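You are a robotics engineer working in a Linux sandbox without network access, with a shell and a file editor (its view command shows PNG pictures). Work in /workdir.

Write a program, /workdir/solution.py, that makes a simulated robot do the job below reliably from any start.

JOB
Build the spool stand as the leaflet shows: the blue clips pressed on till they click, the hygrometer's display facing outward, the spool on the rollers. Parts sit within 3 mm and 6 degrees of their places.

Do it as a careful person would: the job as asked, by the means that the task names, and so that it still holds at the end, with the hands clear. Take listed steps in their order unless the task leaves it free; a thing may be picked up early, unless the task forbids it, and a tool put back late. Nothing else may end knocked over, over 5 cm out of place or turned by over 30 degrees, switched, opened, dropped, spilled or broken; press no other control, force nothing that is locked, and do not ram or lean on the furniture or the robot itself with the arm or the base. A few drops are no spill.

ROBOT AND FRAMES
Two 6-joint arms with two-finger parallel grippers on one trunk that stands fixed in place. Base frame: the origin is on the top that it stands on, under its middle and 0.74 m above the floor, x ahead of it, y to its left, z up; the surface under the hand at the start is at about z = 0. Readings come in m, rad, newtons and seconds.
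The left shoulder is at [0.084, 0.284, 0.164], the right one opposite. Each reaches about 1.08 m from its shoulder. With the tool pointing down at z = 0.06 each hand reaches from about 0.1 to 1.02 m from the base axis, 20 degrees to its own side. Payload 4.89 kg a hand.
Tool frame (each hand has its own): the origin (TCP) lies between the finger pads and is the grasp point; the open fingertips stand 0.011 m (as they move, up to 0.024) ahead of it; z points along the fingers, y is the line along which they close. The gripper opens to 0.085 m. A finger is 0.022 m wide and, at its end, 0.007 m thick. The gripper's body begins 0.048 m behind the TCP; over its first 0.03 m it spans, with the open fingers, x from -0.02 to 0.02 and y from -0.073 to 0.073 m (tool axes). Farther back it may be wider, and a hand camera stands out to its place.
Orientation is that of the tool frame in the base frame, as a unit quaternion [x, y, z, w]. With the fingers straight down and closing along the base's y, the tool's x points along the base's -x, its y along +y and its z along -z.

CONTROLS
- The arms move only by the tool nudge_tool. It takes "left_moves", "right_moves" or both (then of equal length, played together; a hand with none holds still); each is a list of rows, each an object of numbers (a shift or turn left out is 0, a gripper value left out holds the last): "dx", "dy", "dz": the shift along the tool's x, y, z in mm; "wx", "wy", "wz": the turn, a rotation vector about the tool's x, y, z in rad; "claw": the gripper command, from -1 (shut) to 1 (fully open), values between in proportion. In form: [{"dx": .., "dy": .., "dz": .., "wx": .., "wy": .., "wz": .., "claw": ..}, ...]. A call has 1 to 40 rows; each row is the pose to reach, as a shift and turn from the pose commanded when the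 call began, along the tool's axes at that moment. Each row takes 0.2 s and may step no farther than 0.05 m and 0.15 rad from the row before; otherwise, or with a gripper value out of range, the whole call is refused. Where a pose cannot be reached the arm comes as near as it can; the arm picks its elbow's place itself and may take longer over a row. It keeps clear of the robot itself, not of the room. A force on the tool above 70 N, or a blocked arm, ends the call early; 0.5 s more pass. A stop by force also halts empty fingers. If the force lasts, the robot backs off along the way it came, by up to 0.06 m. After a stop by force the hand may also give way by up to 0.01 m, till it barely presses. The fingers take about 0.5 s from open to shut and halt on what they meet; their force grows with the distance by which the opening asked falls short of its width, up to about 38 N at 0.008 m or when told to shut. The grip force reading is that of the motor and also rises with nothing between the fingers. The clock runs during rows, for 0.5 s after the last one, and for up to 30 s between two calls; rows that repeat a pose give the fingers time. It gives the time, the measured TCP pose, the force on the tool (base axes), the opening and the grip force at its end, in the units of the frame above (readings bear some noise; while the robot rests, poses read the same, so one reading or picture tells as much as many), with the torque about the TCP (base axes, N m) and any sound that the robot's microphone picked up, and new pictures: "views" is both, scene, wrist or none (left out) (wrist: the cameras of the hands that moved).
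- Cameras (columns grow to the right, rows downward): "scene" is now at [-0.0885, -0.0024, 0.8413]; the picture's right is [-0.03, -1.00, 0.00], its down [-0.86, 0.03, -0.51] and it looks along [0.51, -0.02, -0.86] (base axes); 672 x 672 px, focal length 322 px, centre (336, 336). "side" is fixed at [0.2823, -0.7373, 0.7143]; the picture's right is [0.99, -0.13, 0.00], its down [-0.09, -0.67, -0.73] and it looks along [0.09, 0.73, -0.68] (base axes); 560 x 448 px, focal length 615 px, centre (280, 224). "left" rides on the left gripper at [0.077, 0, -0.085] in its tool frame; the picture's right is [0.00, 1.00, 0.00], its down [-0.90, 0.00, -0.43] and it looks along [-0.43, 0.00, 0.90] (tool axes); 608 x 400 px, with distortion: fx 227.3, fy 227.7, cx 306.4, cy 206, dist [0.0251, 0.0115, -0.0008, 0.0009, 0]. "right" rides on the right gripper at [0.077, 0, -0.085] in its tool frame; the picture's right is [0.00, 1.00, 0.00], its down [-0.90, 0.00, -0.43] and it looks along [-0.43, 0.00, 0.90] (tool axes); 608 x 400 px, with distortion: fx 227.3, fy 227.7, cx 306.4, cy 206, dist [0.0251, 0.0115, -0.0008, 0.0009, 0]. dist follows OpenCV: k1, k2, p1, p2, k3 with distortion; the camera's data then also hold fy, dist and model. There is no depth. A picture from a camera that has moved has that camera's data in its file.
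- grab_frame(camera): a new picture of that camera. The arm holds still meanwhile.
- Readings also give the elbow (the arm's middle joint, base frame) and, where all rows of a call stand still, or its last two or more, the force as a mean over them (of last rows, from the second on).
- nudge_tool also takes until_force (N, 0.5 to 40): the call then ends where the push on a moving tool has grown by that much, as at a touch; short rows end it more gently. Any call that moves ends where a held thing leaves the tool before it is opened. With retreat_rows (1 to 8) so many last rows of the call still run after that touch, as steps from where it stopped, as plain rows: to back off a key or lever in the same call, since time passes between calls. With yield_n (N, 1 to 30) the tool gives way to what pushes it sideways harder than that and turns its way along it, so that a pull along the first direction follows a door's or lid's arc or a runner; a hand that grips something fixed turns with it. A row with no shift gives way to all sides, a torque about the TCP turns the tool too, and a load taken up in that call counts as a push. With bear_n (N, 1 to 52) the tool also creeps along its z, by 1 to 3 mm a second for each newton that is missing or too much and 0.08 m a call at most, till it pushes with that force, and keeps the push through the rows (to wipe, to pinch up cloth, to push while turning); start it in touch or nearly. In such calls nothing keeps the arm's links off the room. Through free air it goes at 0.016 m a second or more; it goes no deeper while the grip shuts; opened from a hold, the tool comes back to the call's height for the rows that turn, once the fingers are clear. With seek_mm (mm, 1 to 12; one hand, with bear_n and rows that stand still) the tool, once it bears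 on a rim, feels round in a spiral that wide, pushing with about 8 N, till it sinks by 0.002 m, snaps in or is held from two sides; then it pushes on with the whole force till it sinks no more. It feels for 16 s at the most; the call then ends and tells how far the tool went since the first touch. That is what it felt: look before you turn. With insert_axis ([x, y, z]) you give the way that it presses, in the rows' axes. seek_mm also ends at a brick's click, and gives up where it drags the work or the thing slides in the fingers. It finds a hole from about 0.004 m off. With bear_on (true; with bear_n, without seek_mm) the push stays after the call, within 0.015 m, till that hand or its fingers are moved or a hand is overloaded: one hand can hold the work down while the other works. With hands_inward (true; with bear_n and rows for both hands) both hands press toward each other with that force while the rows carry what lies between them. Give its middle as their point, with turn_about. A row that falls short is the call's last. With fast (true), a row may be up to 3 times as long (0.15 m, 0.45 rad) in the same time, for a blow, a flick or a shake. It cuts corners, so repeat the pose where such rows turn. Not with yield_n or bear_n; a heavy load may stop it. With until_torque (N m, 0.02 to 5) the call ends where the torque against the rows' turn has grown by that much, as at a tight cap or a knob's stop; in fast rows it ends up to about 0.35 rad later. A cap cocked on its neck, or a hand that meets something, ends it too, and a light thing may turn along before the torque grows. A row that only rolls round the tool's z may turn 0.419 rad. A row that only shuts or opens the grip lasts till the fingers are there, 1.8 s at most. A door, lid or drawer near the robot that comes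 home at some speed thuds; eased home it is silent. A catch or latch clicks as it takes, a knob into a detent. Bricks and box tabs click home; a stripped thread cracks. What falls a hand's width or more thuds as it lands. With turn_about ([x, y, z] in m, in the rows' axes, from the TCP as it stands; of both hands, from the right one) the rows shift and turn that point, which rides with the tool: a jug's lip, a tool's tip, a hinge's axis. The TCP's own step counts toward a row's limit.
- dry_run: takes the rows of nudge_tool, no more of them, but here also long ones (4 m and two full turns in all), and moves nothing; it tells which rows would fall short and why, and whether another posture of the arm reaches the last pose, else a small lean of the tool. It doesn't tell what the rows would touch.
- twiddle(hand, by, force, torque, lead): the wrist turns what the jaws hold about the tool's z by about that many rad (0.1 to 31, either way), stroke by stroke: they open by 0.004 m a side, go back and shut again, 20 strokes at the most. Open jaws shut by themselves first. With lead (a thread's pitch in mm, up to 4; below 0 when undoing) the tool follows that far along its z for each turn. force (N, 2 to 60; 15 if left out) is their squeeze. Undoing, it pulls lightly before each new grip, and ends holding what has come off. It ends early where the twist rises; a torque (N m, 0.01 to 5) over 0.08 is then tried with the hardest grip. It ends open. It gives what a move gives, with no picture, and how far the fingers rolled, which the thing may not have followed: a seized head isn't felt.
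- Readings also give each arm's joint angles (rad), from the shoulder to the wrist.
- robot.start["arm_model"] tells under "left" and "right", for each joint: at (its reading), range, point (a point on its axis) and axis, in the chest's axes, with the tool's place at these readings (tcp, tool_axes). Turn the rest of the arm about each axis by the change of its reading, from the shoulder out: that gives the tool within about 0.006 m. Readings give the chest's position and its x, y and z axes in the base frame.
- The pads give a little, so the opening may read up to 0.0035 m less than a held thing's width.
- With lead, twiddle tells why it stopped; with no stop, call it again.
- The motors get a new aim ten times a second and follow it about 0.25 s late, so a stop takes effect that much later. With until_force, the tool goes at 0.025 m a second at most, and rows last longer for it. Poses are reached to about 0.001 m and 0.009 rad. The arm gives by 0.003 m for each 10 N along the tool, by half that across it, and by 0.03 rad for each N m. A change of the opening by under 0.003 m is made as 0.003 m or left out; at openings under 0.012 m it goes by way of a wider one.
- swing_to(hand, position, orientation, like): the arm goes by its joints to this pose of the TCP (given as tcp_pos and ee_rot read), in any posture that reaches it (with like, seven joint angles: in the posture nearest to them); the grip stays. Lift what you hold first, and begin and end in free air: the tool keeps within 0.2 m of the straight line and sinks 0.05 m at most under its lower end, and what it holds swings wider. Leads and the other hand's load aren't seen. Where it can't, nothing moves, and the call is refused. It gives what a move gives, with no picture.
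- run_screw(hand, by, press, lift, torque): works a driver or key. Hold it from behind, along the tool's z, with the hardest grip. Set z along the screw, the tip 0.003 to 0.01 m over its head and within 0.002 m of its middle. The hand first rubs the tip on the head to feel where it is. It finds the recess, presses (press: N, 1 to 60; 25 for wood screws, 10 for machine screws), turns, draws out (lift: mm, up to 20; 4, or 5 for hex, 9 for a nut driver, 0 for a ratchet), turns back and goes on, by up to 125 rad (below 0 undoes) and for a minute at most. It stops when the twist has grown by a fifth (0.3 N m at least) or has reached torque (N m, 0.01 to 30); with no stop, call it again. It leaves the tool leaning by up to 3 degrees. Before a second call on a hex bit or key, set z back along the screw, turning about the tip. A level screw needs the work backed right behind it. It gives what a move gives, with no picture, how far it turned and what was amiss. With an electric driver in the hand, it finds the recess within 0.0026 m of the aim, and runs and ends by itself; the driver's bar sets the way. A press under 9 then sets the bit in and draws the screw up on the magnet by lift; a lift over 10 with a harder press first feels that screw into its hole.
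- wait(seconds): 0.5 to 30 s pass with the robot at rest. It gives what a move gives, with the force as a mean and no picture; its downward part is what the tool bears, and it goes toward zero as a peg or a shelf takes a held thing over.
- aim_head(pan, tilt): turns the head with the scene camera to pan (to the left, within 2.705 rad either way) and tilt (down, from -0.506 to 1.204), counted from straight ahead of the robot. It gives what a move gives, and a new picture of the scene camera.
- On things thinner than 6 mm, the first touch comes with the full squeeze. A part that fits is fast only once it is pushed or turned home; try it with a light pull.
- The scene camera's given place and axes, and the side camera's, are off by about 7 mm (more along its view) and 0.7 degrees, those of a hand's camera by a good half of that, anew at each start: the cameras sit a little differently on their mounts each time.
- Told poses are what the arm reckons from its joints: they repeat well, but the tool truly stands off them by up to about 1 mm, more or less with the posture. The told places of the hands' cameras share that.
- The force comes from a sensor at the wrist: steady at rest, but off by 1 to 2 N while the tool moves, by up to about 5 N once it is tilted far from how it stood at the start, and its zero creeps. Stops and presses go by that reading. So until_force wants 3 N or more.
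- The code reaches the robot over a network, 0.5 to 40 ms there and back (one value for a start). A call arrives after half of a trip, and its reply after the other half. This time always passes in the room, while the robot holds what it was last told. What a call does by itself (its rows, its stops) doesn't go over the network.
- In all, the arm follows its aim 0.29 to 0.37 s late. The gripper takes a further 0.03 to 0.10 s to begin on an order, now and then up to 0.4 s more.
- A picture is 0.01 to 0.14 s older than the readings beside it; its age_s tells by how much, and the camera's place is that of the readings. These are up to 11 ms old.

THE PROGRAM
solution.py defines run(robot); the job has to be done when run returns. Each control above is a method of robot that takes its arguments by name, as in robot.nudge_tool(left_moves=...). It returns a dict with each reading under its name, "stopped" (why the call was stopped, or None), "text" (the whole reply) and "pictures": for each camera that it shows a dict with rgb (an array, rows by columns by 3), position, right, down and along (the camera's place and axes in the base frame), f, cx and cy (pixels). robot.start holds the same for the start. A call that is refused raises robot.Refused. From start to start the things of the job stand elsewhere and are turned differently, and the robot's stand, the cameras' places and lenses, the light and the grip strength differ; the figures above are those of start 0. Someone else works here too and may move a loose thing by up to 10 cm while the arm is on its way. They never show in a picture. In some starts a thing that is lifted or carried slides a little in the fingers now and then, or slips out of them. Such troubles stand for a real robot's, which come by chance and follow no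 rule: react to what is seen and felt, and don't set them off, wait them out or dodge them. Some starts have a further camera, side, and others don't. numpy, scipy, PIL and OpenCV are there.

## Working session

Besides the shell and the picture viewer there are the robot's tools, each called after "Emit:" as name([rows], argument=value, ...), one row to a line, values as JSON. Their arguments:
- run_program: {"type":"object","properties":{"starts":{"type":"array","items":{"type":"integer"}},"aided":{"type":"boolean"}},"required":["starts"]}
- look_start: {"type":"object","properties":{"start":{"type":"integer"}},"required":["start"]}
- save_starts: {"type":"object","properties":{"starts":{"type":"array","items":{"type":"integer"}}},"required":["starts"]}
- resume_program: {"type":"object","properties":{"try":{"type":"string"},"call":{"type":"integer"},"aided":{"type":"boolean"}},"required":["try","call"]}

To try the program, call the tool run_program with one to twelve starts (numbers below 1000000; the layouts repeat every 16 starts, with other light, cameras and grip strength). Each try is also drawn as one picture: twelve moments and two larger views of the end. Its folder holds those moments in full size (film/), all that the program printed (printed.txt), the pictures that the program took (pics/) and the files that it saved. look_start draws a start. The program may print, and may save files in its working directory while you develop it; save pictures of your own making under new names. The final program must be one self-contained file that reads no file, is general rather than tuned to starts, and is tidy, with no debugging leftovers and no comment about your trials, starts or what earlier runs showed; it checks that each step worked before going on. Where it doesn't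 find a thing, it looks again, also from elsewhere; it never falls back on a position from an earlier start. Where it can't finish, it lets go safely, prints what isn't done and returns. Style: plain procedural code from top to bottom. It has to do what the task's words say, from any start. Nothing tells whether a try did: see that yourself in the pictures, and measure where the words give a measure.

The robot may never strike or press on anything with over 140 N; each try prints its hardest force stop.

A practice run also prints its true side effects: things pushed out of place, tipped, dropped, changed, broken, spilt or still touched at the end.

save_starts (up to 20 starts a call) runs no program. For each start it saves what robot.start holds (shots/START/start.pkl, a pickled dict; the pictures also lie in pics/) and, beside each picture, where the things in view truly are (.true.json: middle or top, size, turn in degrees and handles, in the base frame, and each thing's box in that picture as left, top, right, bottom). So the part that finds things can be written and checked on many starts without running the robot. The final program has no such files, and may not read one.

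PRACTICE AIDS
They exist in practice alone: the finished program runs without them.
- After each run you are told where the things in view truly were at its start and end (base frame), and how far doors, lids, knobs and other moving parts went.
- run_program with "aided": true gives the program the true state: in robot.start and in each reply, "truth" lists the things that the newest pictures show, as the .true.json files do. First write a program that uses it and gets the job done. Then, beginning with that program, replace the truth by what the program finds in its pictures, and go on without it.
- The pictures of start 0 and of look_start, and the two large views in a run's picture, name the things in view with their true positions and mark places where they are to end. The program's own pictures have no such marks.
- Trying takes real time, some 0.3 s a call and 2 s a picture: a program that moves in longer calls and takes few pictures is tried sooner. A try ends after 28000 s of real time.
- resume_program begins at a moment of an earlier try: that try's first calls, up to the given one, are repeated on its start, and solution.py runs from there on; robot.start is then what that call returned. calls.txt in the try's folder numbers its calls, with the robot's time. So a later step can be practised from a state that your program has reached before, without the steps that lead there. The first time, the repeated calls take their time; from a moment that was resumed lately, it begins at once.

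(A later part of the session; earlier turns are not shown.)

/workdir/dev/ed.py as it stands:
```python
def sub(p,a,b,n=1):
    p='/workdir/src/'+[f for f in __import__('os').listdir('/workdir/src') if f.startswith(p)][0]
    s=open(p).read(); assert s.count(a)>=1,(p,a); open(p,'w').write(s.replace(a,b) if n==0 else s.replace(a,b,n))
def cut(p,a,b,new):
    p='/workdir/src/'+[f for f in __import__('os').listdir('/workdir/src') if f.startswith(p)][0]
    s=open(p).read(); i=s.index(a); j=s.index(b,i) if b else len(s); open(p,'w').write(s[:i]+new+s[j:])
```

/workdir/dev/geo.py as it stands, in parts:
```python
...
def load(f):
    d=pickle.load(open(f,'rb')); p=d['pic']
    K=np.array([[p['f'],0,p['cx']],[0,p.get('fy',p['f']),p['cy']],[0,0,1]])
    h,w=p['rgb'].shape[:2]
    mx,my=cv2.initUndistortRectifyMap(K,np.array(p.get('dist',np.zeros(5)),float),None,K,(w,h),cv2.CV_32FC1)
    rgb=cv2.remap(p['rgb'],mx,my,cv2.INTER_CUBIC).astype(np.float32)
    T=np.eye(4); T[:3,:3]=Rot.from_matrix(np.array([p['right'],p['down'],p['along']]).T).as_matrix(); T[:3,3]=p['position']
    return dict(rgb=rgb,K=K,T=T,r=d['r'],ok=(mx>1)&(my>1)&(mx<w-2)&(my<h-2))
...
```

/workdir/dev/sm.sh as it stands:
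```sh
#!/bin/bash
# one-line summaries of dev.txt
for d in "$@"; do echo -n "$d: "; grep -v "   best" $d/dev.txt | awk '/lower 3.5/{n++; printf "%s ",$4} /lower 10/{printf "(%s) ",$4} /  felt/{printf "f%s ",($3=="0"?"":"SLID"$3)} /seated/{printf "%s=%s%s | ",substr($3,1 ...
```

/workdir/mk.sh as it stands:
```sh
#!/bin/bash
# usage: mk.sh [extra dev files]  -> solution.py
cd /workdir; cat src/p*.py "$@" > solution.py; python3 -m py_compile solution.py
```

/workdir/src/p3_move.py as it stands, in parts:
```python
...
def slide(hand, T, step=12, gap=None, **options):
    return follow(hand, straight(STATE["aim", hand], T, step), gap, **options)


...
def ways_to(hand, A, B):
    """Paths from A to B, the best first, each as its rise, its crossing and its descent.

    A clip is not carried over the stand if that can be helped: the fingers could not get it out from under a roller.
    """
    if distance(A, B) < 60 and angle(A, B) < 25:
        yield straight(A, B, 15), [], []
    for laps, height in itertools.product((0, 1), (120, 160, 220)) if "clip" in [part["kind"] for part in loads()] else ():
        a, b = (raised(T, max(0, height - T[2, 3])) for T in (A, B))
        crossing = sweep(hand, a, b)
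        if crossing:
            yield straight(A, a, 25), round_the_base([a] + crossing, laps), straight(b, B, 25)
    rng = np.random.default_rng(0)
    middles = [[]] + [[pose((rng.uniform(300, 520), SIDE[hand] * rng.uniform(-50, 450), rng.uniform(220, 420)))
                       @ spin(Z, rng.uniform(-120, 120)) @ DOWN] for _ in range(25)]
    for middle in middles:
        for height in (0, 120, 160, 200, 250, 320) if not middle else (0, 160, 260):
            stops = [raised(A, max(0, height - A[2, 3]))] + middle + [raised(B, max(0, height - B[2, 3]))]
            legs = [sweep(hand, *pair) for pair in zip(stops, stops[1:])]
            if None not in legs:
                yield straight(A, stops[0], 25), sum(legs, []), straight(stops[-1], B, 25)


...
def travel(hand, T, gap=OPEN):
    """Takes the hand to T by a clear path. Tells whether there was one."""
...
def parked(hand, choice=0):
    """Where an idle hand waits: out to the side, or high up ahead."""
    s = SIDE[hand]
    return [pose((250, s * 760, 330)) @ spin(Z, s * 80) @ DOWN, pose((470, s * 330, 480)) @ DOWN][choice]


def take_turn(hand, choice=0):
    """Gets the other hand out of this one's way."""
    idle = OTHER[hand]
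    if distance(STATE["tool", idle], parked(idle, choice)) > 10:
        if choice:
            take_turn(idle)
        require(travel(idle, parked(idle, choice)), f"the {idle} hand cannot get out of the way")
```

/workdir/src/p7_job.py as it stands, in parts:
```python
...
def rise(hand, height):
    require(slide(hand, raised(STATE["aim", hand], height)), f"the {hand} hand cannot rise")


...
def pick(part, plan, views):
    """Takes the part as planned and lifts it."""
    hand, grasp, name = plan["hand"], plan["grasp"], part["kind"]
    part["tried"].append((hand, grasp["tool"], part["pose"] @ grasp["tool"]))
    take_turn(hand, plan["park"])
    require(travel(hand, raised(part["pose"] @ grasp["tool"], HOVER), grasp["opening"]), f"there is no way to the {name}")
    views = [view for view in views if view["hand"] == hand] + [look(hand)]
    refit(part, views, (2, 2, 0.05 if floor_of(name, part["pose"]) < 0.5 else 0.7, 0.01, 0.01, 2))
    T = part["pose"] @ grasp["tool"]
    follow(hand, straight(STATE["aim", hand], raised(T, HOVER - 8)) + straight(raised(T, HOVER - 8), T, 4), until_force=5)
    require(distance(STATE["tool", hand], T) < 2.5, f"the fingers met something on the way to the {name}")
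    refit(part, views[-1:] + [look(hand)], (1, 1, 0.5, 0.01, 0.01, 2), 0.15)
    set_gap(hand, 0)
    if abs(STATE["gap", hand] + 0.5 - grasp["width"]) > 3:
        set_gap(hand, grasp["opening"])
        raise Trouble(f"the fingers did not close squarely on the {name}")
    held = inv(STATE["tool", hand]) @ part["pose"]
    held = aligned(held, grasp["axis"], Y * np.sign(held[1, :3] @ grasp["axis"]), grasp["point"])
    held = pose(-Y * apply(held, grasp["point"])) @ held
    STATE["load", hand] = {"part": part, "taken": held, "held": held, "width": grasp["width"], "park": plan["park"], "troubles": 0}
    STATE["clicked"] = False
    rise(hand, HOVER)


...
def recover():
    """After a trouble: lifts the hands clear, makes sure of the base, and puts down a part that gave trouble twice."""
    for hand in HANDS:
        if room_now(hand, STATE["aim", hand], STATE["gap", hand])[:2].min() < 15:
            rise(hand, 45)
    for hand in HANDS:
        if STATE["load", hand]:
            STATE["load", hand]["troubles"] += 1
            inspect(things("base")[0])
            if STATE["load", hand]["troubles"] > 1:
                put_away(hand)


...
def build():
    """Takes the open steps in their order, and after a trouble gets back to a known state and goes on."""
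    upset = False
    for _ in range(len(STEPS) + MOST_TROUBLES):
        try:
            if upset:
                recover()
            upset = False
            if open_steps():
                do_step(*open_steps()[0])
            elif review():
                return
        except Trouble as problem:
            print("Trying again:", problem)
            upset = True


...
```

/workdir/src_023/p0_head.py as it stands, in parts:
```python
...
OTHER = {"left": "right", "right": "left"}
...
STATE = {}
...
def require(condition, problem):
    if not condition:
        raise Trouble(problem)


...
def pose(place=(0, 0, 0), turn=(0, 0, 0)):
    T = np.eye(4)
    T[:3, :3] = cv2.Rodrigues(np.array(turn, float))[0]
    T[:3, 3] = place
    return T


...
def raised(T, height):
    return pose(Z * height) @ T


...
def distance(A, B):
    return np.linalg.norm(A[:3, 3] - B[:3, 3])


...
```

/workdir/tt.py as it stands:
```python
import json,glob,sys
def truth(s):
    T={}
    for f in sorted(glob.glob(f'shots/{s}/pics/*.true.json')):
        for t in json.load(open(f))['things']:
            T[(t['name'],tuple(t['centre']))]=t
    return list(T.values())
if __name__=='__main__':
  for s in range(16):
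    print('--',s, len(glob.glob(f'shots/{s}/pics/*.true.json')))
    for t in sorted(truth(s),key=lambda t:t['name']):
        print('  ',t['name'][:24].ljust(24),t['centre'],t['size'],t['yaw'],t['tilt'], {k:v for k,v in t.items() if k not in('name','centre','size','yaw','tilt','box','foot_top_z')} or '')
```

```bash
cd /workdir && python3 - <<'E'
exec(open('/workdir/dev/ed.py').read())
sub('p3','pose((470, s * 330, 480))','pose((470, s * 330, 640))')
sub('p3','rng = np.random.default_rng(0)','rng = np.random.default_rng(STATE.get("troubles", 0))')
sub('p3','SIDE[hand] * rng.uniform(-50, 450), rng.uniform(220, 420)','SIDE[hand] * rng.uniform(-150, 450), rng.uniform(190, 420)')
sub('p7','''            print("Trying again:", problem)
            upset = True
''','''            print("Trying again:", problem)
            STATE["troubles"], upset = STATE.get("troubles", 0) + 1, True
''')
E
./mk.sh dev/wrap.py && (timeout 560 python3 dev/pl.py 0 1 2 3 4 5 6 7 > /tmp/pl0.txt 2>&1 & timeout 560 python3 dev/pl.py 13 8 9 10 11 12 14 15 > /tmp/pl1.txt 2>&1; wait); cat /tmp/pl0.txt /tmp/pl1.txt | awk '{print $1,$2,$7,$8,$9,$10,$11,$12,$13,$14}'
```

```text
0 21 cli:r/68/38 cli:l/69/45 cli:l/68/38 cli:l/69/45 pod:l/3/0 hyg:r/6/0 eye:r/12/20 spo:r/4/0
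1 14 cli:l/71/30 cli:r/68/38 cli:l/68/38 cli:l/68/38 pod:r/30/20 hyg:r/3/0 eye:r/7/10 spo:l/4/0
2 15 cli:l/71/30 cli:l/68/38 cli:r/71/30 cli:r1/76/38 pod:r/4/0 hyg:l/5/0 eye:r/13/10 spo:r/4/0
3 13 cli:l/70/45 cli:l/68/38 cli:l/68/38 cli:r/68/38 pod:r/4/0 hyg:r/10/10 eye:r/3/0 spo:r/4/0
4 23 cli:r/75/30 cli:l/67/38 cli:l/67/38 cli:DETOURr1/19/0 pod:r/9/10 hyg:r/3/0 eye:r/8/10 spo:r/4/0
5 28 cli:DETOURl/34/0 cli:l/68/38 cli:DETOURl/29/20 cli:DETOURl/29/20 pod:r/4/0 hyg:r/11/10 eye:r/17/20 spo:r/4/0
6 18 cli:DETOURl/16/0 cli:l/68/38 cli:r/67/38 cli:l/67/38 pod:r/30/30 hyg:l/4/0 eye:r/7/10 spo:r/4/0
7 22 cli:l/68/38 cli:DETOURl/11/0 cli:l/68/38 cli:r/67/38 pod:l/14/10 hyg:l/4/0 eye:r/19/20 spo:l/4/0
13 31 cli:DETOURl/11/0 cli:r/70/38 cli:DETOURl/22/0 cli:l/71/38 pod:l/4/0 hyg:l/5/0 eye:r/6/10 spo:r/4/0
8 19 cli:l/71/45 cli:DETOURl/10/0 cli:l/68/38 cli:DETOURr1/20/0 pod:r/9/10 hyg:r/7/10 eye:r/18/20 spo:l/4/0
9 17 cli:r/68/38 cli:DETOURl/11/0 cli:r/68/38 cli:r/68/38 pod:l/3/0 hyg:r/5/0 eye:r/18/20 spo:r/4/0
10 13 cli:r/68/38 cli:l/68/38 cli:l/68/38 cli:l/71/30 pod:r/9/10 hyg:l1/20/20 eye:r/4/0 spo:l/4/0
11 16 cli:l/67/38 cli:l/68/38 cli:r/73/30 cli:DETOURl/30/10 pod:l/3/0 hyg:l/4/0 eye:r/18/20 spo:r/4/0
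12 19 cli:r/69/38 cli:r/68/38 cli:r/68/38 cli:DETOURr1/19/0 pod:r/4/0 hyg:l/3/0 eye:r/6/10 spo:r/3/0
14 23 cli:DETOURl/19/0 cli:l/68/38 cli:l/71/38 cli:DETOURr1/19/0 pod:r/4/0 hyg:r/4/0 eye:r/18/20 spo:l/4/0
15 36 cli:l/69/38 cli:l/68/38 cli:l/68/38 cli:DETOURr1/41/20 pod:l/4/0 hyg:r/5/0 eye:r/13/10 spo:l/4/0
```

```bash
cd /workdir && ./mk.sh dev/wrap.py && tail -3 solution.py | cut -c1-100
```

```text
spy_on('plan_detour', lambda r, p, t: say('detour', r[0] and (r[0]['hand'], r[0]['park'], round(r[0]
spy_on('is_gone', lambda r, th, v: (r or th['seat'] is not None) and say('  gone?', th['kind'], r, L
spy_on('feel_slide', lambda r, h, *a: say('  felt', round(r, 1)))
```

Emit:
run_program(starts=[45,20,21,23,25,26])

```text
start 45: the program ran to its end; ended at 548 s after 257 calls; force stops 0; side effects: none; picture: runs/025_start45/film.png
truly, at the start (base frame, m): stand base middle [0.336, -0.035, 0.008], turned -9.0 degrees; orange side frame middle [0.417, 0.205, 0.033], turned -90.0 degrees; white roller middle [0.347, 0.244, 0.026], turned -90.0 degrees; orange side frame middle [0.463, 0.205, 0.033], turned -90.0 degrees; white roller middle [0.347, 0.164, 0.026], turned -90.0 degrees; green desiccant pod middle [0.27, -0.21, 0.022], turned 50.0 degrees; black hygrometer middle [0.131, -0.174, 0.019], turned 66.0 degrees; yellow filament eye middle [0.29, -0.432, 0.04], turned -64.0 degrees; small sample spool middle [0.457, -0.287, 0.084], turned -107.0 degrees; blue axle clip middle [0.326, 0.386, 0.006], turned -161.0 degrees; blue axle clip middle [0.16, 0.04, 0.006], turned -174.0 degrees; blue axle clip middle [0.259, 0.381, 0.006], turned 158.0 degrees; blue axle clip middle [0.338, -0.215, 0.006], turned -97.0 degrees; leaflet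 middle [0.642, -0.165, 0.133], turned -85.0 degrees; spool rest middle [0.458, -0.285, 0.01], turned -107.0 degrees; parts board middle [0.365, 0.205, 0.009], turned -90.0 degrees
truly, at the end (base frame, m): stand base middle [0.337, -0.036, 0.008], turned -9.0 degrees; orange side frame middle [0.342, -0.002, 0.033], turned 171.0 degrees; white roller middle [0.297, -0.03, 0.048], turned 171.0 degrees; orange side frame middle [0.332, -0.069, 0.033], turned 171.0 degrees; white roller middle [0.376, -0.042, 0.048], turned 171.0 degrees; green desiccant pod middle [0.27, -0.21, 0.022], turned 50.0 degrees; black hygrometer middle [0.131, -0.174, 0.019], turned 66.0 degrees; yellow filament eye middle [0.29, -0.432, 0.04], turned -64.0 degrees; small sample spool middle [0.457, -0.287, 0.084], turned -107.0 degrees; blue axle clip middle [0.326, 0.386, 0.006], turned -161.0 degrees; blue axle clip middle [0.16, 0.04, 0.006], turned -174.0 degrees; blue axle clip middle [0.259, 0.381, 0.006], turned 158.0 degrees; blue axle clip middle [0.181, -0.321, 0.006], turned -180.0 degrees
Trying again: the clip is not where it was
Trying again: the right hand cannot get out of the way
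Trying again: the right hand cannot get out of the way
Trying again: the right hand cannot get out of the way
Trying again: the right hand cannot get out of the way
Trying again: the right hand cannot get out of the way
Trying again: the right hand cannot get out of the way
Trying again: the right hand cannot get out of the way
Trying again: the right hand cannot get out of the way
Trying again: the right hand cannot get out of the way
Trying again: the right hand cannot get out of the way
Trying again: the right hand cannot get out of the way
Trying again: the right hand cannot get out of the way
Trying again: the right hand cannot get out of the way
Trying again: the right hand cannot get out of the way
Trying again: the right hand cannot get out of the way
Trying again: the right hand cannot get out of the way
Trying again: the right hand cannot get out of the way
Trying again: the right hand cannot get out of the way
Trying again: the right hand cannot get out of the way
Trying again: the right hand cannot get out of the way
Trying again: the right hand cannot get out of the way
Trying again: the right hand cannot get out of the way
Trying again: the right hand cannot get out of the way
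Trying again: the right hand cannot get out of the way
Trying again: the right hand cannot get out of the way
Trying again: the right hand cannot get out of the way
Trying again: the right hand cannot get out of the way
Not done: clip, clip, clip, clip, pod, hygrometer, eye, spool

start 20: the program ran to its end; ended at 927 s after 470 calls; force stops 0; side effects: none; picture: runs/025_start20/film.png
truly, at the start (base frame, m): stand base middle [0.359, -0.039, 0.008], turned 179.0 degrees; orange side frame middle [0.391, 0.193, 0.033], turned -88.0 degrees; white roller middle [0.32, 0.229, 0.026], turned -88.0 degrees; orange side frame middle [0.437, 0.195, 0.033], turned -88.0 degrees; white roller middle [0.323, 0.149, 0.026], turned -88.0 degrees; green desiccant pod middle [0.255, -0.261, 0.022], turned 64.0 degrees; black hygrometer middle [0.264, -0.14, 0.019], turned -178.0 degrees; yellow filament eye middle [0.274, -0.445, 0.04], turned -94.0 degrees; small sample spool middle [0.427, -0.359, 0.084], turned -70.0 degrees; blue axle clip middle [0.232, 0.044, 0.006], turned 58.0 degrees; blue axle clip middle [0.111, 0.095, 0.006], turned 73.0 degrees; blue axle clip middle [0.109, 0.035, 0.006], turned 59.0 degrees; blue axle clip middle [0.427, 0.349, 0.006], turned -134.0 degrees; leaflet middle [0.627, -0.109, 0.133], turned -98.0 degrees; parts board middle [0.34, 0.19, 0.009], turned -88.0 degrees; spool rest middle [0.427, -0.358, 0.01], turned -70.0 degrees
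truly, at the end (base frame, m): stand base middle [0.359, -0.039, 0.008], turned 179.0 degrees; orange side frame middle [0.359, -0.073, 0.033], turned 179.0 degrees; white roller middle [0.4, -0.039, 0.048], turned 179.0 degrees; orange side frame middle [0.36, -0.005, 0.033], turned 179.0 degrees; white roller middle [0.319, -0.038, 0.048], turned 179.0 degrees; green desiccant pod middle [0.455, -0.041, 0.028], turned -1.0 degrees; black hygrometer middle [0.269, -0.008, 0.025], turned 180.0 degrees; yellow filament eye middle [0.263, -0.062, 0.04], turned 0.0 degrees; small sample spool middle [0.359, -0.039, 0.116], turned -1.0 degrees; blue axle clip middle [0.319, -0.073, 0.063], turned -1.0 degrees; blue axle clip middle [0.32, -0.005, 0.063], turned -1.0 degrees; blue axle clip middle [0.399, -0.074, 0.063], turned 0.0 degrees; blue axle clip middle [0.4, -0.006, 0.063], turned -1.0 degrees
The spool stand is built.

start 21: the program ran to its end; ended at 902 s after 503 calls; force stops 0; side effects: none; picture: runs/025_start21/film.png
truly, at the start (base frame, m): stand base middle [0.401, -0.092, 0.008], turned -142.0 degrees; orange side frame middle [0.417, 0.205, 0.033], turned -90.0 degrees; white roller middle [0.347, 0.244, 0.026], turned -90.0 degrees; orange side frame middle [0.463, 0.205, 0.033], turned -90.0 degrees; white roller middle [0.347, 0.164, 0.026], turned -90.0 degrees; green desiccant pod middle [0.21, -0.132, 0.022], turned 119.0 degrees; black hygrometer middle [0.301, -0.401, 0.019], turned -80.0 degrees; yellow filament eye middle [0.179, -0.321, 0.04], turned -111.0 degrees; small sample spool middle [0.393, -0.325, 0.084], turned -69.0 degrees; blue axle clip middle [0.497, 0.185, 0.006], turned -27.0 degrees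; blue axle clip middle [0.166, 0.13, 0.006], turned 54.0 degrees; blue axle clip middle [0.254, 0.35, 0.006], turned -90.0 degrees; blue axle clip middle [0.073, 0.245, 0.006], turned -150.0 degrees; leaflet middle [0.663, -0.084, 0.133], turned -90.0 degrees; spool rest middle [0.392, -0.323, 0.01], turned -69.0 degrees; parts board middle [0.365, 0.205, 0.009], turned -90.0 degrees
truly, at the end (base frame, m): stand base middle [0.401, -0.092, 0.008], turned -142.0 degrees; orange side frame middle [0.422, -0.119, 0.033], turned -142.0 degrees; white roller middle [0.433, -0.067, 0.048], turned -142.0 degrees; orange side frame middle [0.38, -0.065, 0.033], turned -142.0 degrees; white roller middle [0.369, -0.116, 0.048], turned -142.0 degrees; green desiccant pod middle [0.477, -0.033, 0.028], turned -142.0 degrees; black hygrometer middle [0.311, -0.123, 0.025], turned -142.0 degrees; yellow filament eye middle [0.339, -0.17, 0.04], turned -142.0 degrees; small sample spool middle [0.401, -0.092, 0.116], turned 38.0 degrees; blue axle clip middle [0.39, -0.143, 0.063], turned 38.0 degrees; blue axle clip middle [0.453, -0.094, 0.063], turned 38.0 degrees; blue axle clip middle [0.412, -0.041, 0.063], turned 38.0 degrees; blue axle clip middle [0.348, -0.089, 0.063], turned 38.0 degrees
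The spool stand is built.

start 23: the program ran to its end; ended at 877 s after 470 calls; force stops 0; side effects: none; picture: runs/025_start23/film.png
truly, at the start (base frame, m): stand base middle [0.337, -0.044, 0.008], turned -166.0 degrees; orange side frame middle [0.416, 0.226, 0.033], turned -95.0 degrees; white roller middle [0.349, 0.272, 0.026], turned -95.0 degrees; orange side frame middle [0.461, 0.222, 0.033], turned -95.0 degrees; white roller middle [0.342, 0.192, 0.026], turned -95.0 degrees; green desiccant pod middle [0.163, -0.247, 0.022], turned 128.0 degrees; black hygrometer middle [0.476, -0.3, 0.019], turned -124.0 degrees; yellow filament eye middle [0.239, -0.436, 0.04], turned -105.0 degrees; small sample spool middle [0.367, -0.287, 0.084], turned -116.0 degrees; blue axle clip middle [0.324, 0.085, 0.006], turned 141.0 degrees; blue axle clip middle [0.164, 0.013, 0.006], turned 39.0 degrees; blue axle clip middle [0.181, -0.125, 0.006], turned 81.0 degrees; blue axle clip middle [0.475, -0.188, 0.006], turned -89.0 degrees; leaflet middle [0.647, -0.089, 0.133], turned -94.0 degrees; parts board middle [0.364, 0.231, 0.009], turned -95.0 degrees
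truly, at the end (base frame, m): stand base middle [0.337, -0.043, 0.008], turned -166.0 degrees; orange side frame middle [0.346, -0.076, 0.033], turned -166.0 degrees; white roller middle [0.377, -0.034, 0.048], turned -165.0 degrees; orange side frame middle [0.329, -0.011, 0.033], turned -166.0 degrees; white roller middle [0.298, -0.054, 0.048], turned -166.0 degrees; green desiccant pod middle [0.43, -0.019, 0.028], turned -166.0 degrees; black hygrometer middle [0.242, -0.037, 0.025], turned -166.0 degrees; yellow filament eye middle [0.25, -0.09, 0.04], turned 14.0 degrees; small sample spool middle [0.337, -0.043, 0.116], turned -166.0 degrees; blue axle clip middle [0.385, -0.067, 0.063], turned 15.0 degrees; blue axle clip middle [0.29, -0.02, 0.063], turned 14.0 degrees; blue axle clip middle [0.307, -0.086, 0.063], turned 14.0 degrees; blue axle clip middle [0.368, -0.001, 0.063], turned 14.0 degrees
The spool stand is built.

start 25: the program ran to its end; ended at 782 s after 437 calls; force stops 0; side effects: none; picture: runs/025_start25/film.png
truly, at the start (base frame, m): stand base middle [0.38, -0.045, 0.008], turned 146.0 degrees; orange side frame middle [0.417, 0.205, 0.033], turned -90.0 degrees; white roller middle [0.347, 0.244, 0.026], turned -90.0 degrees; orange side frame middle [0.463, 0.205, 0.033], turned -90.0 degrees; white roller middle [0.347, 0.164, 0.026], turned -90.0 degrees; green desiccant pod middle [0.178, -0.18, 0.022], turned -53.0 degrees; black hygrometer middle [0.348, -0.294, 0.019], turned -32.0 degrees; yellow filament eye middle [0.23, -0.381, 0.04], turned -54.0 degrees; small sample spool middle [0.451, -0.315, 0.084], turned -106.0 degrees; blue axle clip middle [0.594, 0.094, 0.006], turned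 128.0 degrees; blue axle clip middle [0.13, 0.198, 0.006], turned 74.0 degrees; blue axle clip middle [0.098, 0.026, 0.006], turned 65.0 degrees; blue axle clip middle [0.179, -0.03, 0.006], turned 58.0 degrees; leaflet middle [0.642, -0.18, 0.133], turned -87.0 degrees; spool rest middle [0.452, -0.314, 0.01], turned -106.0 degrees; parts board middle [0.365, 0.205, 0.009], turned -90.0 degrees
truly, at the end (base frame, m): stand base middle [0.381, -0.045, 0.008], turned 146.0 degrees; orange side frame middle [0.362, -0.073, 0.033], turned -34.0 degrees; white roller middle [0.415, -0.066, 0.048], turned -34.0 degrees; orange side frame middle [0.4, -0.016, 0.033], turned -34.0 degrees; white roller middle [0.348, -0.021, 0.048], turned -34.0 degrees; green desiccant pod middle [0.46, -0.098, 0.028], turned -34.0 degrees; black hygrometer middle [0.322, 0.031, 0.025], turned 146.0 degrees; yellow filament eye middle [0.288, -0.011, 0.04], turned -35.0 degrees; small sample spool middle [0.381, -0.045, 0.116], turned -34.0 degrees; blue axle clip middle [0.433, -0.038, 0.063], turned -34.0 degrees; blue axle clip middle [0.367, 0.006, 0.063], turned -34.0 degrees; blue axle clip middle [0.395, -0.095, 0.063], turned -34.0 degrees; blue axle clip middle [0.329, -0.051, 0.063], turned -35.0 degrees; new hot end middle [0.338, 0.97, 0.029], turned -90.0 degrees; spare part rest middle [0.34, 0.97, 0.011], turned -90.0 degrees
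The spool stand is built.

start 26: the program ran to its end; ended at 845 s after 451 calls; force stops 0; side effects: none; picture: runs/025_start26/film.png
truly, at the start (base frame, m): stand base middle [0.27, -0.11, 0.008], turned -168.0 degrees; orange side frame middle [0.389, 0.245, 0.033], turned -94.0 degrees; white roller middle [0.321, 0.289, 0.026], turned -94.0 degrees; orange side frame middle [0.435, 0.242, 0.033], turned -94.0 degrees; white roller middle [0.316, 0.209, 0.026], turned -94.0 degrees; green desiccant pod middle [0.204, -0.243, 0.022], turned 44.0 degrees; black hygrometer middle [0.2, -0.365, 0.019], turned 161.0 degrees; yellow filament eye middle [0.319, -0.325, 0.04], turned -61.0 degrees; small sample spool middle [0.429, -0.281, 0.084], turned -111.0 degrees; blue axle clip middle [0.283, 0.083, 0.006], turned 156.0 degrees; blue axle clip middle [0.349, 0.078, 0.006], turned 96.0 degrees; blue axle clip middle [0.196, 0.027, 0.006], turned 66.0 degrees; blue axle clip middle [0.471, 0.102, 0.006], turned 125.0 degrees; leaflet middle [0.643, 0.002, 0.133], turned -89.0 degrees; spool rest middle [0.429, -0.279, 0.01], turned -111.0 degrees; parts board middle [0.337, 0.249, 0.009], turned -94.0 degrees
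truly, at the end (base frame, m): stand base middle [0.27, -0.11, 0.008], turned -168.0 degrees; orange side frame middle [0.277, -0.143, 0.033], turned -168.0 degrees; white roller middle [0.31, -0.101, 0.048], turned -168.0 degrees; orange side frame middle [0.263, -0.077, 0.033], turned -168.0 degrees; white roller middle [0.231, -0.118, 0.048], turned -168.0 degrees; green desiccant pod middle [0.364, -0.09, 0.028], turned 12.0 degrees; black hygrometer middle [0.175, -0.099, 0.025], turned -168.0 degrees; yellow filament eye middle [0.181, -0.153, 0.04], turned 12.0 degrees; small sample spool middle [0.27, -0.11, 0.116], turned 12.0 degrees; blue axle clip middle [0.224, -0.085, 0.063], turned 12.0 degrees; blue axle clip middle [0.316, -0.135, 0.063], turned 12.0 degrees; blue axle clip middle [0.238, -0.152, 0.063], turned 11.0 degrees; blue axle clip middle [0.302, -0.068, 0.063], turned 12.0 degrees
The spool stand is built.
```

```bash
cd /workdir && bash dev/sm.sh runs/025_* | grep -v "cannot get out" | cut -c1-700; grep -v "   best" runs/025_start45/dev.txt | grep -m1 -B16 "cannot get out" | cut -c1-160; python3 - <<'E'
import pickle
L=pickle.load(open('runs/025_start45/log.pkl','rb'))
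for i in range(len(L)-34,len(L)):
    n,kw,r=L[i]
    print(i,n,[(k[0],len(v)) for k,v in kw.items() if 'moves' in k], r.get('text','')[-130:].replace('\n',' ') if n=='dry_run' else (r.get('right_tcp_pos'),r.get('left_tcp_pos')))
E
```

```text
runs/025_start20: 0.1 fram=0.94 | 0.0 fram=0.92 | -0.2 roll=0.8 | -0.2 roll=0.79 | 1.0 clip=0.86 | p1.0 | 1.5 clip=0.85 | p1.0 | 1.4 clip=0.76 | p0.8 | D -0.1 1.5 clip=0.75 | p0.7 | -0.5 pod=0.79 | 8.4 (-0.4) hygr=0.87 | 9.4 9.6 f 9.6 9.7 9.5 9.5 9.5 9.5 9.6 9.7 9.6 9.7 8.5 (-0.4) eye=0.78 | -0.0 spoo=0.91 | 
runs/025_start21: -0.1 fram=0.94 | 0.2 fram=0.94 | -0.2 roll=0.85 | -0.1 roll=0.84 | D 0.2 1.6 clip=0.88 | p0.8 | 1.4 clip=0.8 | p0.7 | D 0.2 1.4 clip=0.86 | p0.8 | D 0.3 1.1 clip=0.88 | p0.9 | 0.1 pod=0.91 | -0.2 hygr=0.79 | 0.8 eye=0.82 | 0.0 spoo=0.91 | 
runs/025_start23: -0.1 fram=0.96 | -0.1 fram=0.94 | -0.7 roll=0.8 | -0.5 roll=0.81 | 5.3 6.9 f 5.3 5.1 (1.4) clip=0.85 | p0.2 | D 0.2 1.6 clip=0.9 | p0.3 | 5.7 7.1 f 1.6 clip=0.88 | p0.1 | 1.3 clip=0.86 | p0.4 | 8.9 9.4 f 8.8 9.5 8.6 (None) pod=0.91 | 8.3 (-0.3) hygr=0.87 | 9.1 10.3 f 9.3 0.3 eye=0.86 | 0.3 spoo=0.91 | 
runs/025_start25: 0.2 fram=0.96 | -0.1 fram=0.95 | -0.3 roll=0.82 | -0.4 roll=0.82 | 1.4 clip=0.9 | p1.0 | D -0.2 1.4 clip=0.91 | p0.9 | 1.7 clip=0.85 | p0.9 | 1.8 clip=0.8 | p0.7 | 8.2 (None) pod=0.85 | -0.2 hygr=0.84 | 0.0 eye=0.95 | -0.1 spoo=0.89 | 
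runs/025_start26: -0.3 fram=0.95 | -0.5 fram=0.95 | -0.1 roll=0.8 | -0.2 roll=0.81 | 1.6 clip=0.88 | p0.9 | 5.5 7.0 f 5.6 5.2 (1.7) clip=0.87 | p0.7 | 1.4 clip=0.87 | p0.9 | 1.8 clip=0.79 | p0.6 | 0.1 pod=0.75 | 8.8 9.8 f 9.7 9.0 8.7 (-0.3) hygr=0.8 | 9.1 9.8 f 9.0 9.1 8.7 9.6 9.3 8.5 (-0.2) eye=0.81 | 0.4 spoo=0.91 | 
runs/025_start45: 8.7 (-0.1) fram=0.92 | 8.5 (7.6) 10.0 f 8.5 (7.7) 8.7 (None) fram=0.93 | -0.7 roll=0.78 | -0.1 roll=0.78 | 
   T@199 clip is not where it; D -0.3 
171   picked gap 19.5
174   in hand [-1.6 -0.4  0. ] [ 0. -0. -0.] 0.74 
174   refit base [336.9 -36.1   0.   -8.9  -0.   -0. ] 0.87 
176   lower 3.5 -0.1 [ 0.3 -0.2]
179   seated roller True 0.78 
190 inspect clip [ 340.7 -214.8    5.8  -95.8    0.    90. ] 
190 plan clip ('left', 0, 77, 22, 30)
197   refit clip [ 340.1 -214.8    5.8  -96.3    0.    90. ] 0.93 
199 TROUBLE the clip is not where it was 0.0
234 inspect clip [ 284.5 -285.1    5.8 -102.3   -0.    90. ] 
234 plan clip None
234 detour ('left', 1, 49, 18.5, '[ 180.  -322.6    5.8  180.     0.    90. ]')
241   refit clip [ 284.1 -285.7    5.8 -102.    -0.    90. ] 0.82 
243   refit clip [ 284.  -285.8    5.7 -102.     0.    90. ] 0.71 
245   picked gap 18.5
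249   lower 3.5 -0.3 [ 0.3 -0.2]
251 TROUBLE the right hand cannot get out of the way 0.71
224 grab_frame [] (None, None)
225 dry_run [('r', 5)] every row is in reach
226 nudge_tool [('r', 7)] ([0.2849, -0.2893, 0.0632], [0.2493, 0.7584, 0.3304])
227 grab_frame [] (None, None)
228 dry_run [('r', 28)] every row is in reach
229 nudge_tool [('r', 17)] ([0.2871, -0.2904, 0.1181], [0.2492, 0.7585, 0.3303])
230 nudge_tool [('r', 13)] ([0.29, -0.2898, 0.0632], [0.2492, 0.7585, 0.3303])
231 grab_frame [] (None, None)
232 dry_run [('r', 14)] every row is in reach
233 nudge_tool [('r', 16)] ([0.2852, -0.2802, 0.0636], [0.2492, 0.7585, 0.3303])
234 grab_frame [] (None, None)
235 dry_run [('r', 24)] every row is in reach
236 nudge_tool [('r', 20)] ([0.4839, -0.3139, 0.5628], [0.2493, 0.7584, 0.3304])
237 nudge_tool [('r', 6)] ([0.4699, -0.3292, 0.6396], [0.2493, 0.7585, 0.3303])
238 dry_run [('l', 28)] every row is in reach
239 nudge_tool [('l', 27)] ([0.4699, -0.3292, 0.6396], [0.6347, 0.3177, 0.2841])
240 nudge_tool [('l', 30)] ([0.47, -0.3292, 0.6396], [0.2837, -0.2769, 0.0924])
241 grab_frame [] (None, None)
242 nudge_tool [('l', 16)] ([0.47, -0.3292, 0.6396], [0.2834, -0.2773, 0.0324])
243 grab_frame [] (None, None)
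244 nudge_tool [('l', 3)] ([0.4699, -0.3292, 0.6396], [0.2834, -0.2773, 0.0326])
245 nudge_tool [('l', 7)] ([0.47, -0.3292, 0.6396], [0.2834, -0.2773, 0.0923])
246 dry_run [('l', 17)] every row is in reach
247 nudge_tool [('l', 19)] ([0.47, -0.3292, 0.6396], [0.1893, -0.3215, 0.0635])
248 nudge_tool [('l', 6)] ([0.47, -0.3292, 0.6396], [0.1894, -0.3218, 0.0507])
249 nudge_tool [('l', 32)] ([0.47, -0.3292, 0.6396], [0.1893, -0.3215, 0.0324])
250 nudge_tool [('l', 3)] ([0.47, -0.3292, 0.6396], [0.1892, -0.3215, 0.0324])
251 nudge_tool [('l', 6)] ([0.47, -0.3292, 0.6396], [0.1892, -0.3214, 0.0771])
252 dry_run [('l', 30)] every row is in reach
253 nudge_tool [('l', 25)] ([0.47, -0.3291, 0.6396], [0.6189, 0.1337, 0.2903])
254 nudge_tool [('l', 20)] ([0.47, -0.3291, 0.6396], [0.501, 0.6249, 0.3317])
255 nudge_tool [('l', 16)] ([0.47, -0.3291, 0.6396], [0.249, 0.7577, 0.3294])
256 dry_run [('r', 19)] every row is in reach
257 nudge_tool [('r', 21)] ([0.2495, -0.7601, 0.3311], [0.2493, 0.7576, 0.3295])
```

```bash
cd /workdir && python3 - <<'E'
exec(open('/workdir/dev/ed.py').read())
s=open('src/p3_move.py').read(); i=s.index('def take_turn')
s=s[:i]+'''def park(hand, choice=0):
    return distance(STATE["tool", hand], parked(hand, choice)) < 10 or travel(hand, parked(hand, choice))


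def take_turn(hand, choice=0):
    """Gets the other hand out of this one's way. This one steps aside first if it has to."""
    idle = OTHER[hand]
    require(park(idle, choice) or park(hand) and park(idle, choice), f"the {idle} hand cannot get out of the way")


'''
open('src/p3_move.py','w').write(s)
sub('p7','''    take_turn(hand, plan["park"])
    require(travel(hand, raised(part["pose"]''','''    if plan["park"]:
        take_turn(OTHER[hand])
    take_turn(hand, plan["park"])
    require(travel(hand, raised(part["pose"]''')
sub('p7','''            rise(hand, 45)
''','''            slide(hand, raised(STATE["aim", hand], 45))
''')
E
grep -n "park\b" src/p6_plan.py | cut -c1-150
```

```text
44:def connected(hand, park, part, grasp, source, target):
46:    start, idle = parked(hand) if park else STATE["aim", hand], joints_for(OTHER[hand], parked(OTHER[hand], park))
67:            for hand, park in itertools.product(HANDS, (0, 1)):
69:                options.append((grasp["cost"] + leans @ leans / 100 + 8 * park + 3 * waiting, grasp, index, hand, park))
71:    for cost, grasp, index, hand, park in sorted(options, key=lambda option: option[0]):
73:        if any(q is None for q in ends) or blocked.count((hand, park)) > 5 or not handy(part, targets[index], grasp):
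76:        idle = joints_for(OTHER[hand], parked(OTHER[hand], park))
80:        if cost < best["cost"] and connected(hand, park, part, grasp, source, targets[index]):
81:            best = {"cost": cost, "grasp": grasp, "index": index, "hand": hand, "park": park}
83:            blocked.append((hand, park))
```

```bash
cd /workdir && sed -i 's/^def park(hand/def step_aside(hand/; s/require(park(idle, choice) or park(hand) and park(idle, choice)/require(step_aside(idle, choice) or step_aside(hand) and step_aside(idle, choice)/' src/p3_move.py && tail -12 src/p3_move.py && ./mk.sh dev/wrap.py
cat > dev/ck.py <<'E'
"""Checks pasted end states: reads runs/*/ summary if there is one."""
import sys,os
for d in sys.argv[1:]: print(d, sorted(os.listdir(d)))
E
python3 dev/ck.py runs/025_start26; head -c 600 runs/025_start26/printed.txt
```

```text
def step_aside(hand, choice=0):
    return distance(STATE["tool", hand], parked(hand, choice)) < 10 or travel(hand, parked(hand, choice))


def take_turn(hand, choice=0):
    """Gets the other hand out of this one's way. This one steps aside first if it has to."""
    idle = OTHER[hand]
    require(step_aside(idle, choice) or step_aside(hand) and step_aside(idle, choice), f"the {idle} hand cannot get out of the way")


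runs/025_start26 ['calls.txt', 'dev.txt', 'film', 'film.png', 'log.pkl', 'pics', 'printed.txt', 'solution.py']
The spool stand is built.
```

Emit:
run_program(starts=[61,27,28,30,32,33])

```text
start 61: the program ran to its end; ended at 1054 s after 530 calls; force stops 0; side effects: none; picture: runs/026_start61/film.png
truly, at the start (base frame, m): stand base middle [0.336, -0.035, 0.008], turned -9.0 degrees; orange side frame middle [0.417, 0.205, 0.033], turned -90.0 degrees; white roller middle [0.347, 0.244, 0.026], turned -90.0 degrees; orange side frame middle [0.463, 0.205, 0.033], turned -90.0 degrees; white roller middle [0.347, 0.164, 0.026], turned -90.0 degrees; green desiccant pod middle [0.27, -0.21, 0.022], turned 50.0 degrees; black hygrometer middle [0.131, -0.174, 0.019], turned 66.0 degrees; yellow filament eye middle [0.29, -0.432, 0.04], turned -64.0 degrees; small sample spool middle [0.457, -0.287, 0.084], turned -107.0 degrees; blue axle clip middle [0.326, 0.386, 0.006], turned -161.0 degrees; blue axle clip middle [0.16, 0.04, 0.006], turned -174.0 degrees; blue axle clip middle [0.259, 0.381, 0.006], turned 158.0 degrees; blue axle clip middle [0.338, -0.215, 0.006], turned -97.0 degrees; leaflet middle [0.642, -0.165, 0.133], turned -85.0 degrees; spool rest middle [0.458, -0.285, 0.01], turned -107.0 degrees; parts board middle [0.365, 0.205, 0.009], turned -90.0 degrees
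truly, at the end (base frame, m): stand base middle [0.336, -0.035, 0.008], turned -9.0 degrees; orange side frame middle [0.341, -0.001, 0.033], turned 171.0 degrees; white roller middle [0.296, -0.03, 0.048], turned 171.0 degrees; orange side frame middle [0.331, -0.069, 0.033], turned 171.0 degrees; white roller middle [0.376, -0.042, 0.048], turned 171.0 degrees; green desiccant pod middle [0.241, -0.02, 0.028], turned -9.0 degrees; black hygrometer middle [0.421, -0.079, 0.025], turned -9.0 degrees; yellow filament eye middle [0.434, -0.027, 0.04], turned -9.0 degrees; small sample spool middle [0.336, -0.035, 0.116], turned -9.0 degrees; blue axle clip middle [0.291, -0.063, 0.063], turned -9.0 degrees; blue axle clip middle [0.302, 0.005, 0.063], turned 171.0 degrees; blue axle clip middle [0.37, -0.075, 0.063], turned 171.0 degrees; blue axle clip middle [0.381, -0.008, 0.063], turned -9.0 degrees
Trying again: the clip left the fingers
The spool stand is built.

start 27: the program ran to its end; ended at 1057 s after 573 calls; force stops 0; side effects: none; picture: runs/026_start27/film.png
truly, at the start (base frame, m): stand base middle [0.249, -0.104, 0.008], turned -19.0 degrees; orange side frame middle [0.425, 0.232, 0.033], turned -90.0 degrees; white roller middle [0.355, 0.271, 0.026], turned -90.0 degrees; orange side frame middle [0.471, 0.232, 0.033], turned -90.0 degrees; white roller middle [0.355, 0.191, 0.026], turned -90.0 degrees; green desiccant pod middle [0.194, 0.071, 0.022], turned 20.0 degrees; black hygrometer middle [0.312, -0.246, 0.019], turned 41.0 degrees; yellow filament eye middle [0.214, -0.385, 0.04], turned -59.0 degrees; small sample spool middle [0.467, -0.333, 0.084], turned -81.0 degrees; blue axle clip middle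 [0.072, 0.061, 0.006], turned 104.0 degrees; blue axle clip middle [0.447, 0.055, 0.006], turned -13.0 degrees; blue axle clip middle [0.237, 0.159, 0.006], turned -89.0 degrees; blue axle clip middle [0.62, 0.173, 0.006], turned -103.0 degrees; leaflet middle [0.643, -0.077, 0.133], turned -90.0 degrees; spool rest middle [0.467, -0.331, 0.01], turned -81.0 degrees; parts board middle [0.373, 0.232, 0.009], turned -90.0 degrees
truly, at the end (base frame, m): stand base middle [0.249, -0.104, 0.008], turned -19.0 degrees; orange side frame middle [0.26, -0.072, 0.033], turned 161.0 degrees; white roller middle [0.21, -0.092, 0.048], turned 161.0 degrees; orange side frame middle [0.238, -0.136, 0.033], turned 161.0 degrees; white roller middle [0.287, -0.117, 0.048], turned 161.0 degrees; green desiccant pod middle [0.158, -0.074, 0.028], turned -19.0 degrees; black hygrometer middle [0.325, -0.161, 0.025], turned -18.0 degrees; yellow filament eye middle [0.347, -0.112, 0.04], turned -20.0 degrees; small sample spool middle [0.248, -0.105, 0.116], turned -19.0 degrees; blue axle clip middle [0.222, -0.059, 0.063], turned -18.0 degrees; blue axle clip middle [0.298, -0.085, 0.063], turned -19.0 degrees; blue axle clip middle [0.276, -0.149, 0.063], turned -19.0 degrees; blue axle clip middle [0.2, -0.124, 0.063], turned -19.0 degrees
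Trying again: the fingers met something on the way to the clip
Trying again: the fingers met something on the way to the clip
The spool stand is built.

start 28: the program ran to its end; ended at 965 s after 514 calls; force stops 0; side effects: none; picture: runs/026_start28/film.png
truly, at the start (base frame, m): stand base middle [0.426, -0.017, 0.008], turned -81.0 degrees; orange side frame middle [0.438, 0.238, 0.033], turned -88.0 degrees; white roller middle [0.367, 0.275, 0.026], turned -88.0 degrees; orange side frame middle [0.484, 0.239, 0.033], turned -88.0 degrees; white roller middle [0.369, 0.195, 0.026], turned -88.0 degrees; green desiccant pod middle [0.417, -0.403, 0.022], turned 134.0 degrees; black hygrometer middle [0.236, -0.131, 0.019], turned -78.0 degrees; yellow filament eye middle [0.232, -0.313, 0.04], turned -129.0 degrees; small sample spool middle [0.453, -0.244, 0.084], turned -111.0 degrees; blue axle clip middle [0.306, 0.391, 0.006], turned -104.0 degrees; blue axle clip middle [0.318, 0.043, 0.006], turned -85.0 degrees; blue axle clip middle [0.196, 0.107, 0.006], turned 14.0 degrees; blue axle clip middle [0.237, -0.051, 0.006], turned -160.0 degrees; spool rest middle [0.454, -0.242, 0.01], turned -111.0 degrees; leaflet middle [0.641, 0.084, 0.133], turned -84.0 degrees; parts board middle [0.386, 0.236, 0.009], turned -88.0 degrees
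truly, at the end (base frame, m): stand base middle [0.425, -0.017, 0.008], turned -81.0 degrees; orange side frame middle [0.459, -0.011, 0.033], turned -81.0 degrees; white roller middle [0.419, 0.023, 0.048], turned -81.0 degrees; orange side frame middle [0.392, -0.022, 0.033], turned -81.0 degrees; white roller middle [0.432, -0.057, 0.048], turned -81.0 degrees; green desiccant pod middle [0.41, 0.078, 0.028], turned -81.0 degrees; black hygrometer middle [0.41, -0.111, 0.025], turned -80.0 degrees; yellow filament eye middle [0.464, -0.108, 0.04], turned -81.0 degrees; small sample spool middle [0.425, -0.017, 0.116], turned -81.0 degrees; blue axle clip middle [0.385, 0.018, 0.063], turned -80.0 degrees; blue axle clip middle [0.465, -0.051, 0.063], turned 99.0 degrees; blue axle clip middle [0.398, -0.062, 0.063], turned 100.0 degrees; blue axle clip middle [0.453, 0.028, 0.063], turned 99.0 degrees
The spool stand is built.

start 30: the program ran to its end; ended at 1395 s after 731 calls; force stops 0; side effects: none; picture: runs/026_start30/film.png
truly, at the start (base frame, m): stand base middle [0.373, -0.072, 0.008], turned -106.0 degrees; orange side frame middle [0.358, 0.222, 0.033], turned -94.0 degrees; white roller middle [0.29, 0.266, 0.026], turned -94.0 degrees; orange side frame middle [0.404, 0.219, 0.033], turned -94.0 degrees; white roller middle [0.285, 0.186, 0.026], turned -94.0 degrees; green desiccant pod middle [0.238, -0.159, 0.022], turned 101.0 degrees; black hygrometer middle [0.34, -0.49, 0.019], turned 158.0 degrees; small sample spool middle [0.454, -0.32, 0.084], turned -69.0 degrees; blue axle clip middle [0.152, -0.069, 0.006], turned 30.0 degrees; blue axle clip middle [0.327, 0.384, 0.006], turned -129.0 degrees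; blue axle clip middle [0.211, 0.038, 0.006], turned 11.0 degrees; blue axle clip middle [0.16, -0.136, 0.006], turned -21.0 degrees; leaflet middle [0.64, -0.013, 0.133], turned -97.0 degrees; spool rest middle [0.453, -0.318, 0.01], turned -69.0 degrees; parts board middle [0.306, 0.225, 0.009], turned -94.0 degrees
truly, at the end (base frame, m): stand base middle [0.373, -0.072, 0.008], turned -106.0 degrees; orange side frame middle [0.341, -0.063, 0.033], turned -106.0 degrees; white roller middle [0.385, -0.033, 0.048], turned -106.0 degrees; orange side frame middle [0.406, -0.082, 0.033], turned -106.0 degrees; white roller middle [0.362, -0.111, 0.048], turned -106.0 degrees; green desiccant pod middle [0.4, 0.02, 0.028], turned 74.0 degrees; black hygrometer middle [0.319, -0.151, 0.025], turned -106.0 degrees; yellow filament eye middle [0.37, -0.171, 0.04], turned -106.0 degrees; small sample spool middle [0.374, -0.073, 0.116], turned -106.0 degrees; blue axle clip middle [0.417, -0.043, 0.063], turned -107.0 degrees; blue axle clip middle [0.33, -0.101, 0.063], turned 74.0 degrees; blue axle clip middle [0.395, -0.12, 0.063], turned 75.0 degrees; blue axle clip middle [0.352, -0.024, 0.063], turned 74.0 degrees
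Trying again: the roller left the fingers
Trying again: the clip left the fingers
Trying again: the clip has slid in the fingers
Trying again: the clip has slid in the fingers
Trying again: the fingers met something on the way to the clip
Trying again: the fingers met something on the way to the clip
Trying again: the fingers met something on the way to the clip
Trying again: the fingers met something on the way to the clip
The spool stand is built.

start 32: the program ran to its end; ended at 928 s after 499 calls; force stops 0; side effects: none; picture: runs/026_start32/film.png
truly, at the start (base frame, m): stand base middle [0.436, -0.056, 0.008], turned 91.0 degrees; orange side frame middle [0.417, 0.205, 0.033], turned -90.0 degrees; white roller middle [0.347, 0.244, 0.026], turned -90.0 degrees; orange side frame middle [0.463, 0.205, 0.033], turned -90.0 degrees; white roller middle [0.347, 0.164, 0.026], turned -90.0 degrees; green desiccant pod middle [0.289, -0.233, 0.022], turned -89.0 degrees; black hygrometer middle [0.484, -0.219, 0.019], turned -113.0 degrees; yellow filament eye middle [0.194, -0.305, 0.04], turned -119.0 degrees; small sample spool middle [0.432, -0.335, 0.084], turned -93.0 degrees; blue axle clip middle [0.297, 0.396, 0.006], turned 85.0 degrees; blue axle clip middle [0.398, 0.372, 0.006], turned -22.0 degrees; blue axle clip middle [0.261, -0.023, 0.006], turned 116.0 degrees; blue axle clip middle [0.526, 0.273, 0.006], turned -144.0 degrees; leaflet middle [0.645, 0.014, 0.133], turned -88.0 degrees; parts board middle [0.365, 0.205, 0.009], turned -90.0 degrees; spool rest middle [0.433, -0.333, 0.01], turned -93.0 degrees
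truly, at the end (base frame, m): stand base middle [0.436, -0.056, 0.008], turned 91.0 degrees; orange side frame middle [0.402, -0.056, 0.033], turned -89.0 degrees; white roller middle [0.438, -0.096, 0.048], turned -89.0 degrees; orange side frame middle [0.47, -0.055, 0.033], turned -89.0 degrees; white roller middle [0.436, -0.015, 0.048], turned 91.0 degrees; green desiccant pod middle [0.438, -0.152, 0.028], turned -89.0 degrees; black hygrometer middle [0.464, 0.036, 0.025], turned 91.0 degrees; yellow filament eye middle [0.41, 0.04, 0.04], turned -88.0 degrees; small sample spool middle [0.436, -0.056, 0.116], turned -88.0 degrees; blue axle clip middle [0.471, -0.095, 0.063], turned 91.0 degrees; blue axle clip middle [0.47, -0.015, 0.063], turned 91.0 degrees; blue axle clip middle [0.402, -0.016, 0.063], turned 91.0 degrees; blue axle clip middle [0.403, -0.096, 0.063], turned 91.0 degrees; new hot end middle [0.337, 0.97, 0.029], turned -90.0 degrees; spare part rest middle [0.34, 0.97, 0.011], turned -90.0 degrees
Trying again: the clip has slid in the fingers
Trying again: the clip has slid in the fingers
The spool stand is built.

start 33: the program ran to its end; ended at 769 s after 428 calls; force stops 0; side effects: none; picture: runs/026_start33/film.png
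truly, at the start (base frame, m): stand base middle [0.398, -0.025, 0.008], turned -153.0 degrees; orange side frame middle [0.417, 0.205, 0.033], turned -90.0 degrees; white roller middle [0.347, 0.244, 0.026], turned -90.0 degrees; orange side frame middle [0.463, 0.205, 0.033], turned -90.0 degrees; white roller middle [0.347, 0.164, 0.026], turned -90.0 degrees; green desiccant pod middle [0.195, -0.49, 0.022], turned -13.0 degrees; black hygrometer middle [0.123, -0.115, 0.019], turned -154.0 degrees; yellow filament eye middle [0.28, -0.394, 0.04], turned -113.0 degrees; small sample spool middle [0.351, -0.229, 0.084], turned -96.0 degrees; blue axle clip middle [0.5, 0.302, 0.006], turned 84.0 degrees; blue axle clip middle [0.208, -0.034, 0.006], turned -98.0 degrees; blue axle clip middle [0.183, 0.226, 0.006], turned 74.0 degrees; blue axle clip middle [0.141, -0.052, 0.006], turned -178.0 degrees; leaflet middle [0.658, -0.031, 0.133], turned -90.0 degrees; spool rest middle [0.351, -0.227, 0.01], turned -96.0 degrees; guide rest middle [0.28, -0.394, 0.007], turned -113.0 degrees
truly, at the end (base frame, m): stand base middle [0.398, -0.025, 0.008], turned -153.0 degrees; orange side frame middle [0.414, -0.055, 0.033], turned -153.0 degrees; white roller middle [0.435, -0.006, 0.048], turned -153.0 degrees; orange side frame middle [0.383, 0.006, 0.033], turned -153.0 degrees; white roller middle [0.362, -0.042, 0.048], turned -153.0 degrees; green desiccant pod middle [0.484, 0.019, 0.028], turned 27.0 degrees; black hygrometer middle [0.304, -0.038, 0.025], turned -153.0 degrees; yellow filament eye middle [0.324, -0.089, 0.04], turned -153.0 degrees; small sample spool middle [0.398, -0.024, 0.116], turned -153.0 degrees; blue axle clip middle [0.419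, 0.024, 0.063], turned 26.0 degrees; blue axle clip middle [0.378, -0.073, 0.063], turned 26.0 degrees; blue axle clip middle [0.348, -0.012, 0.063], turned 27.0 degrees; blue axle clip middle [0.45, -0.037, 0.063], turned -152.0 degrees; new hot end middle [0.337, 0.97, 0.029], turned -90.0 degrees; spare part rest middle [0.34, 0.97, 0.011], turned -90.0 degrees
The spool stand is built.
```

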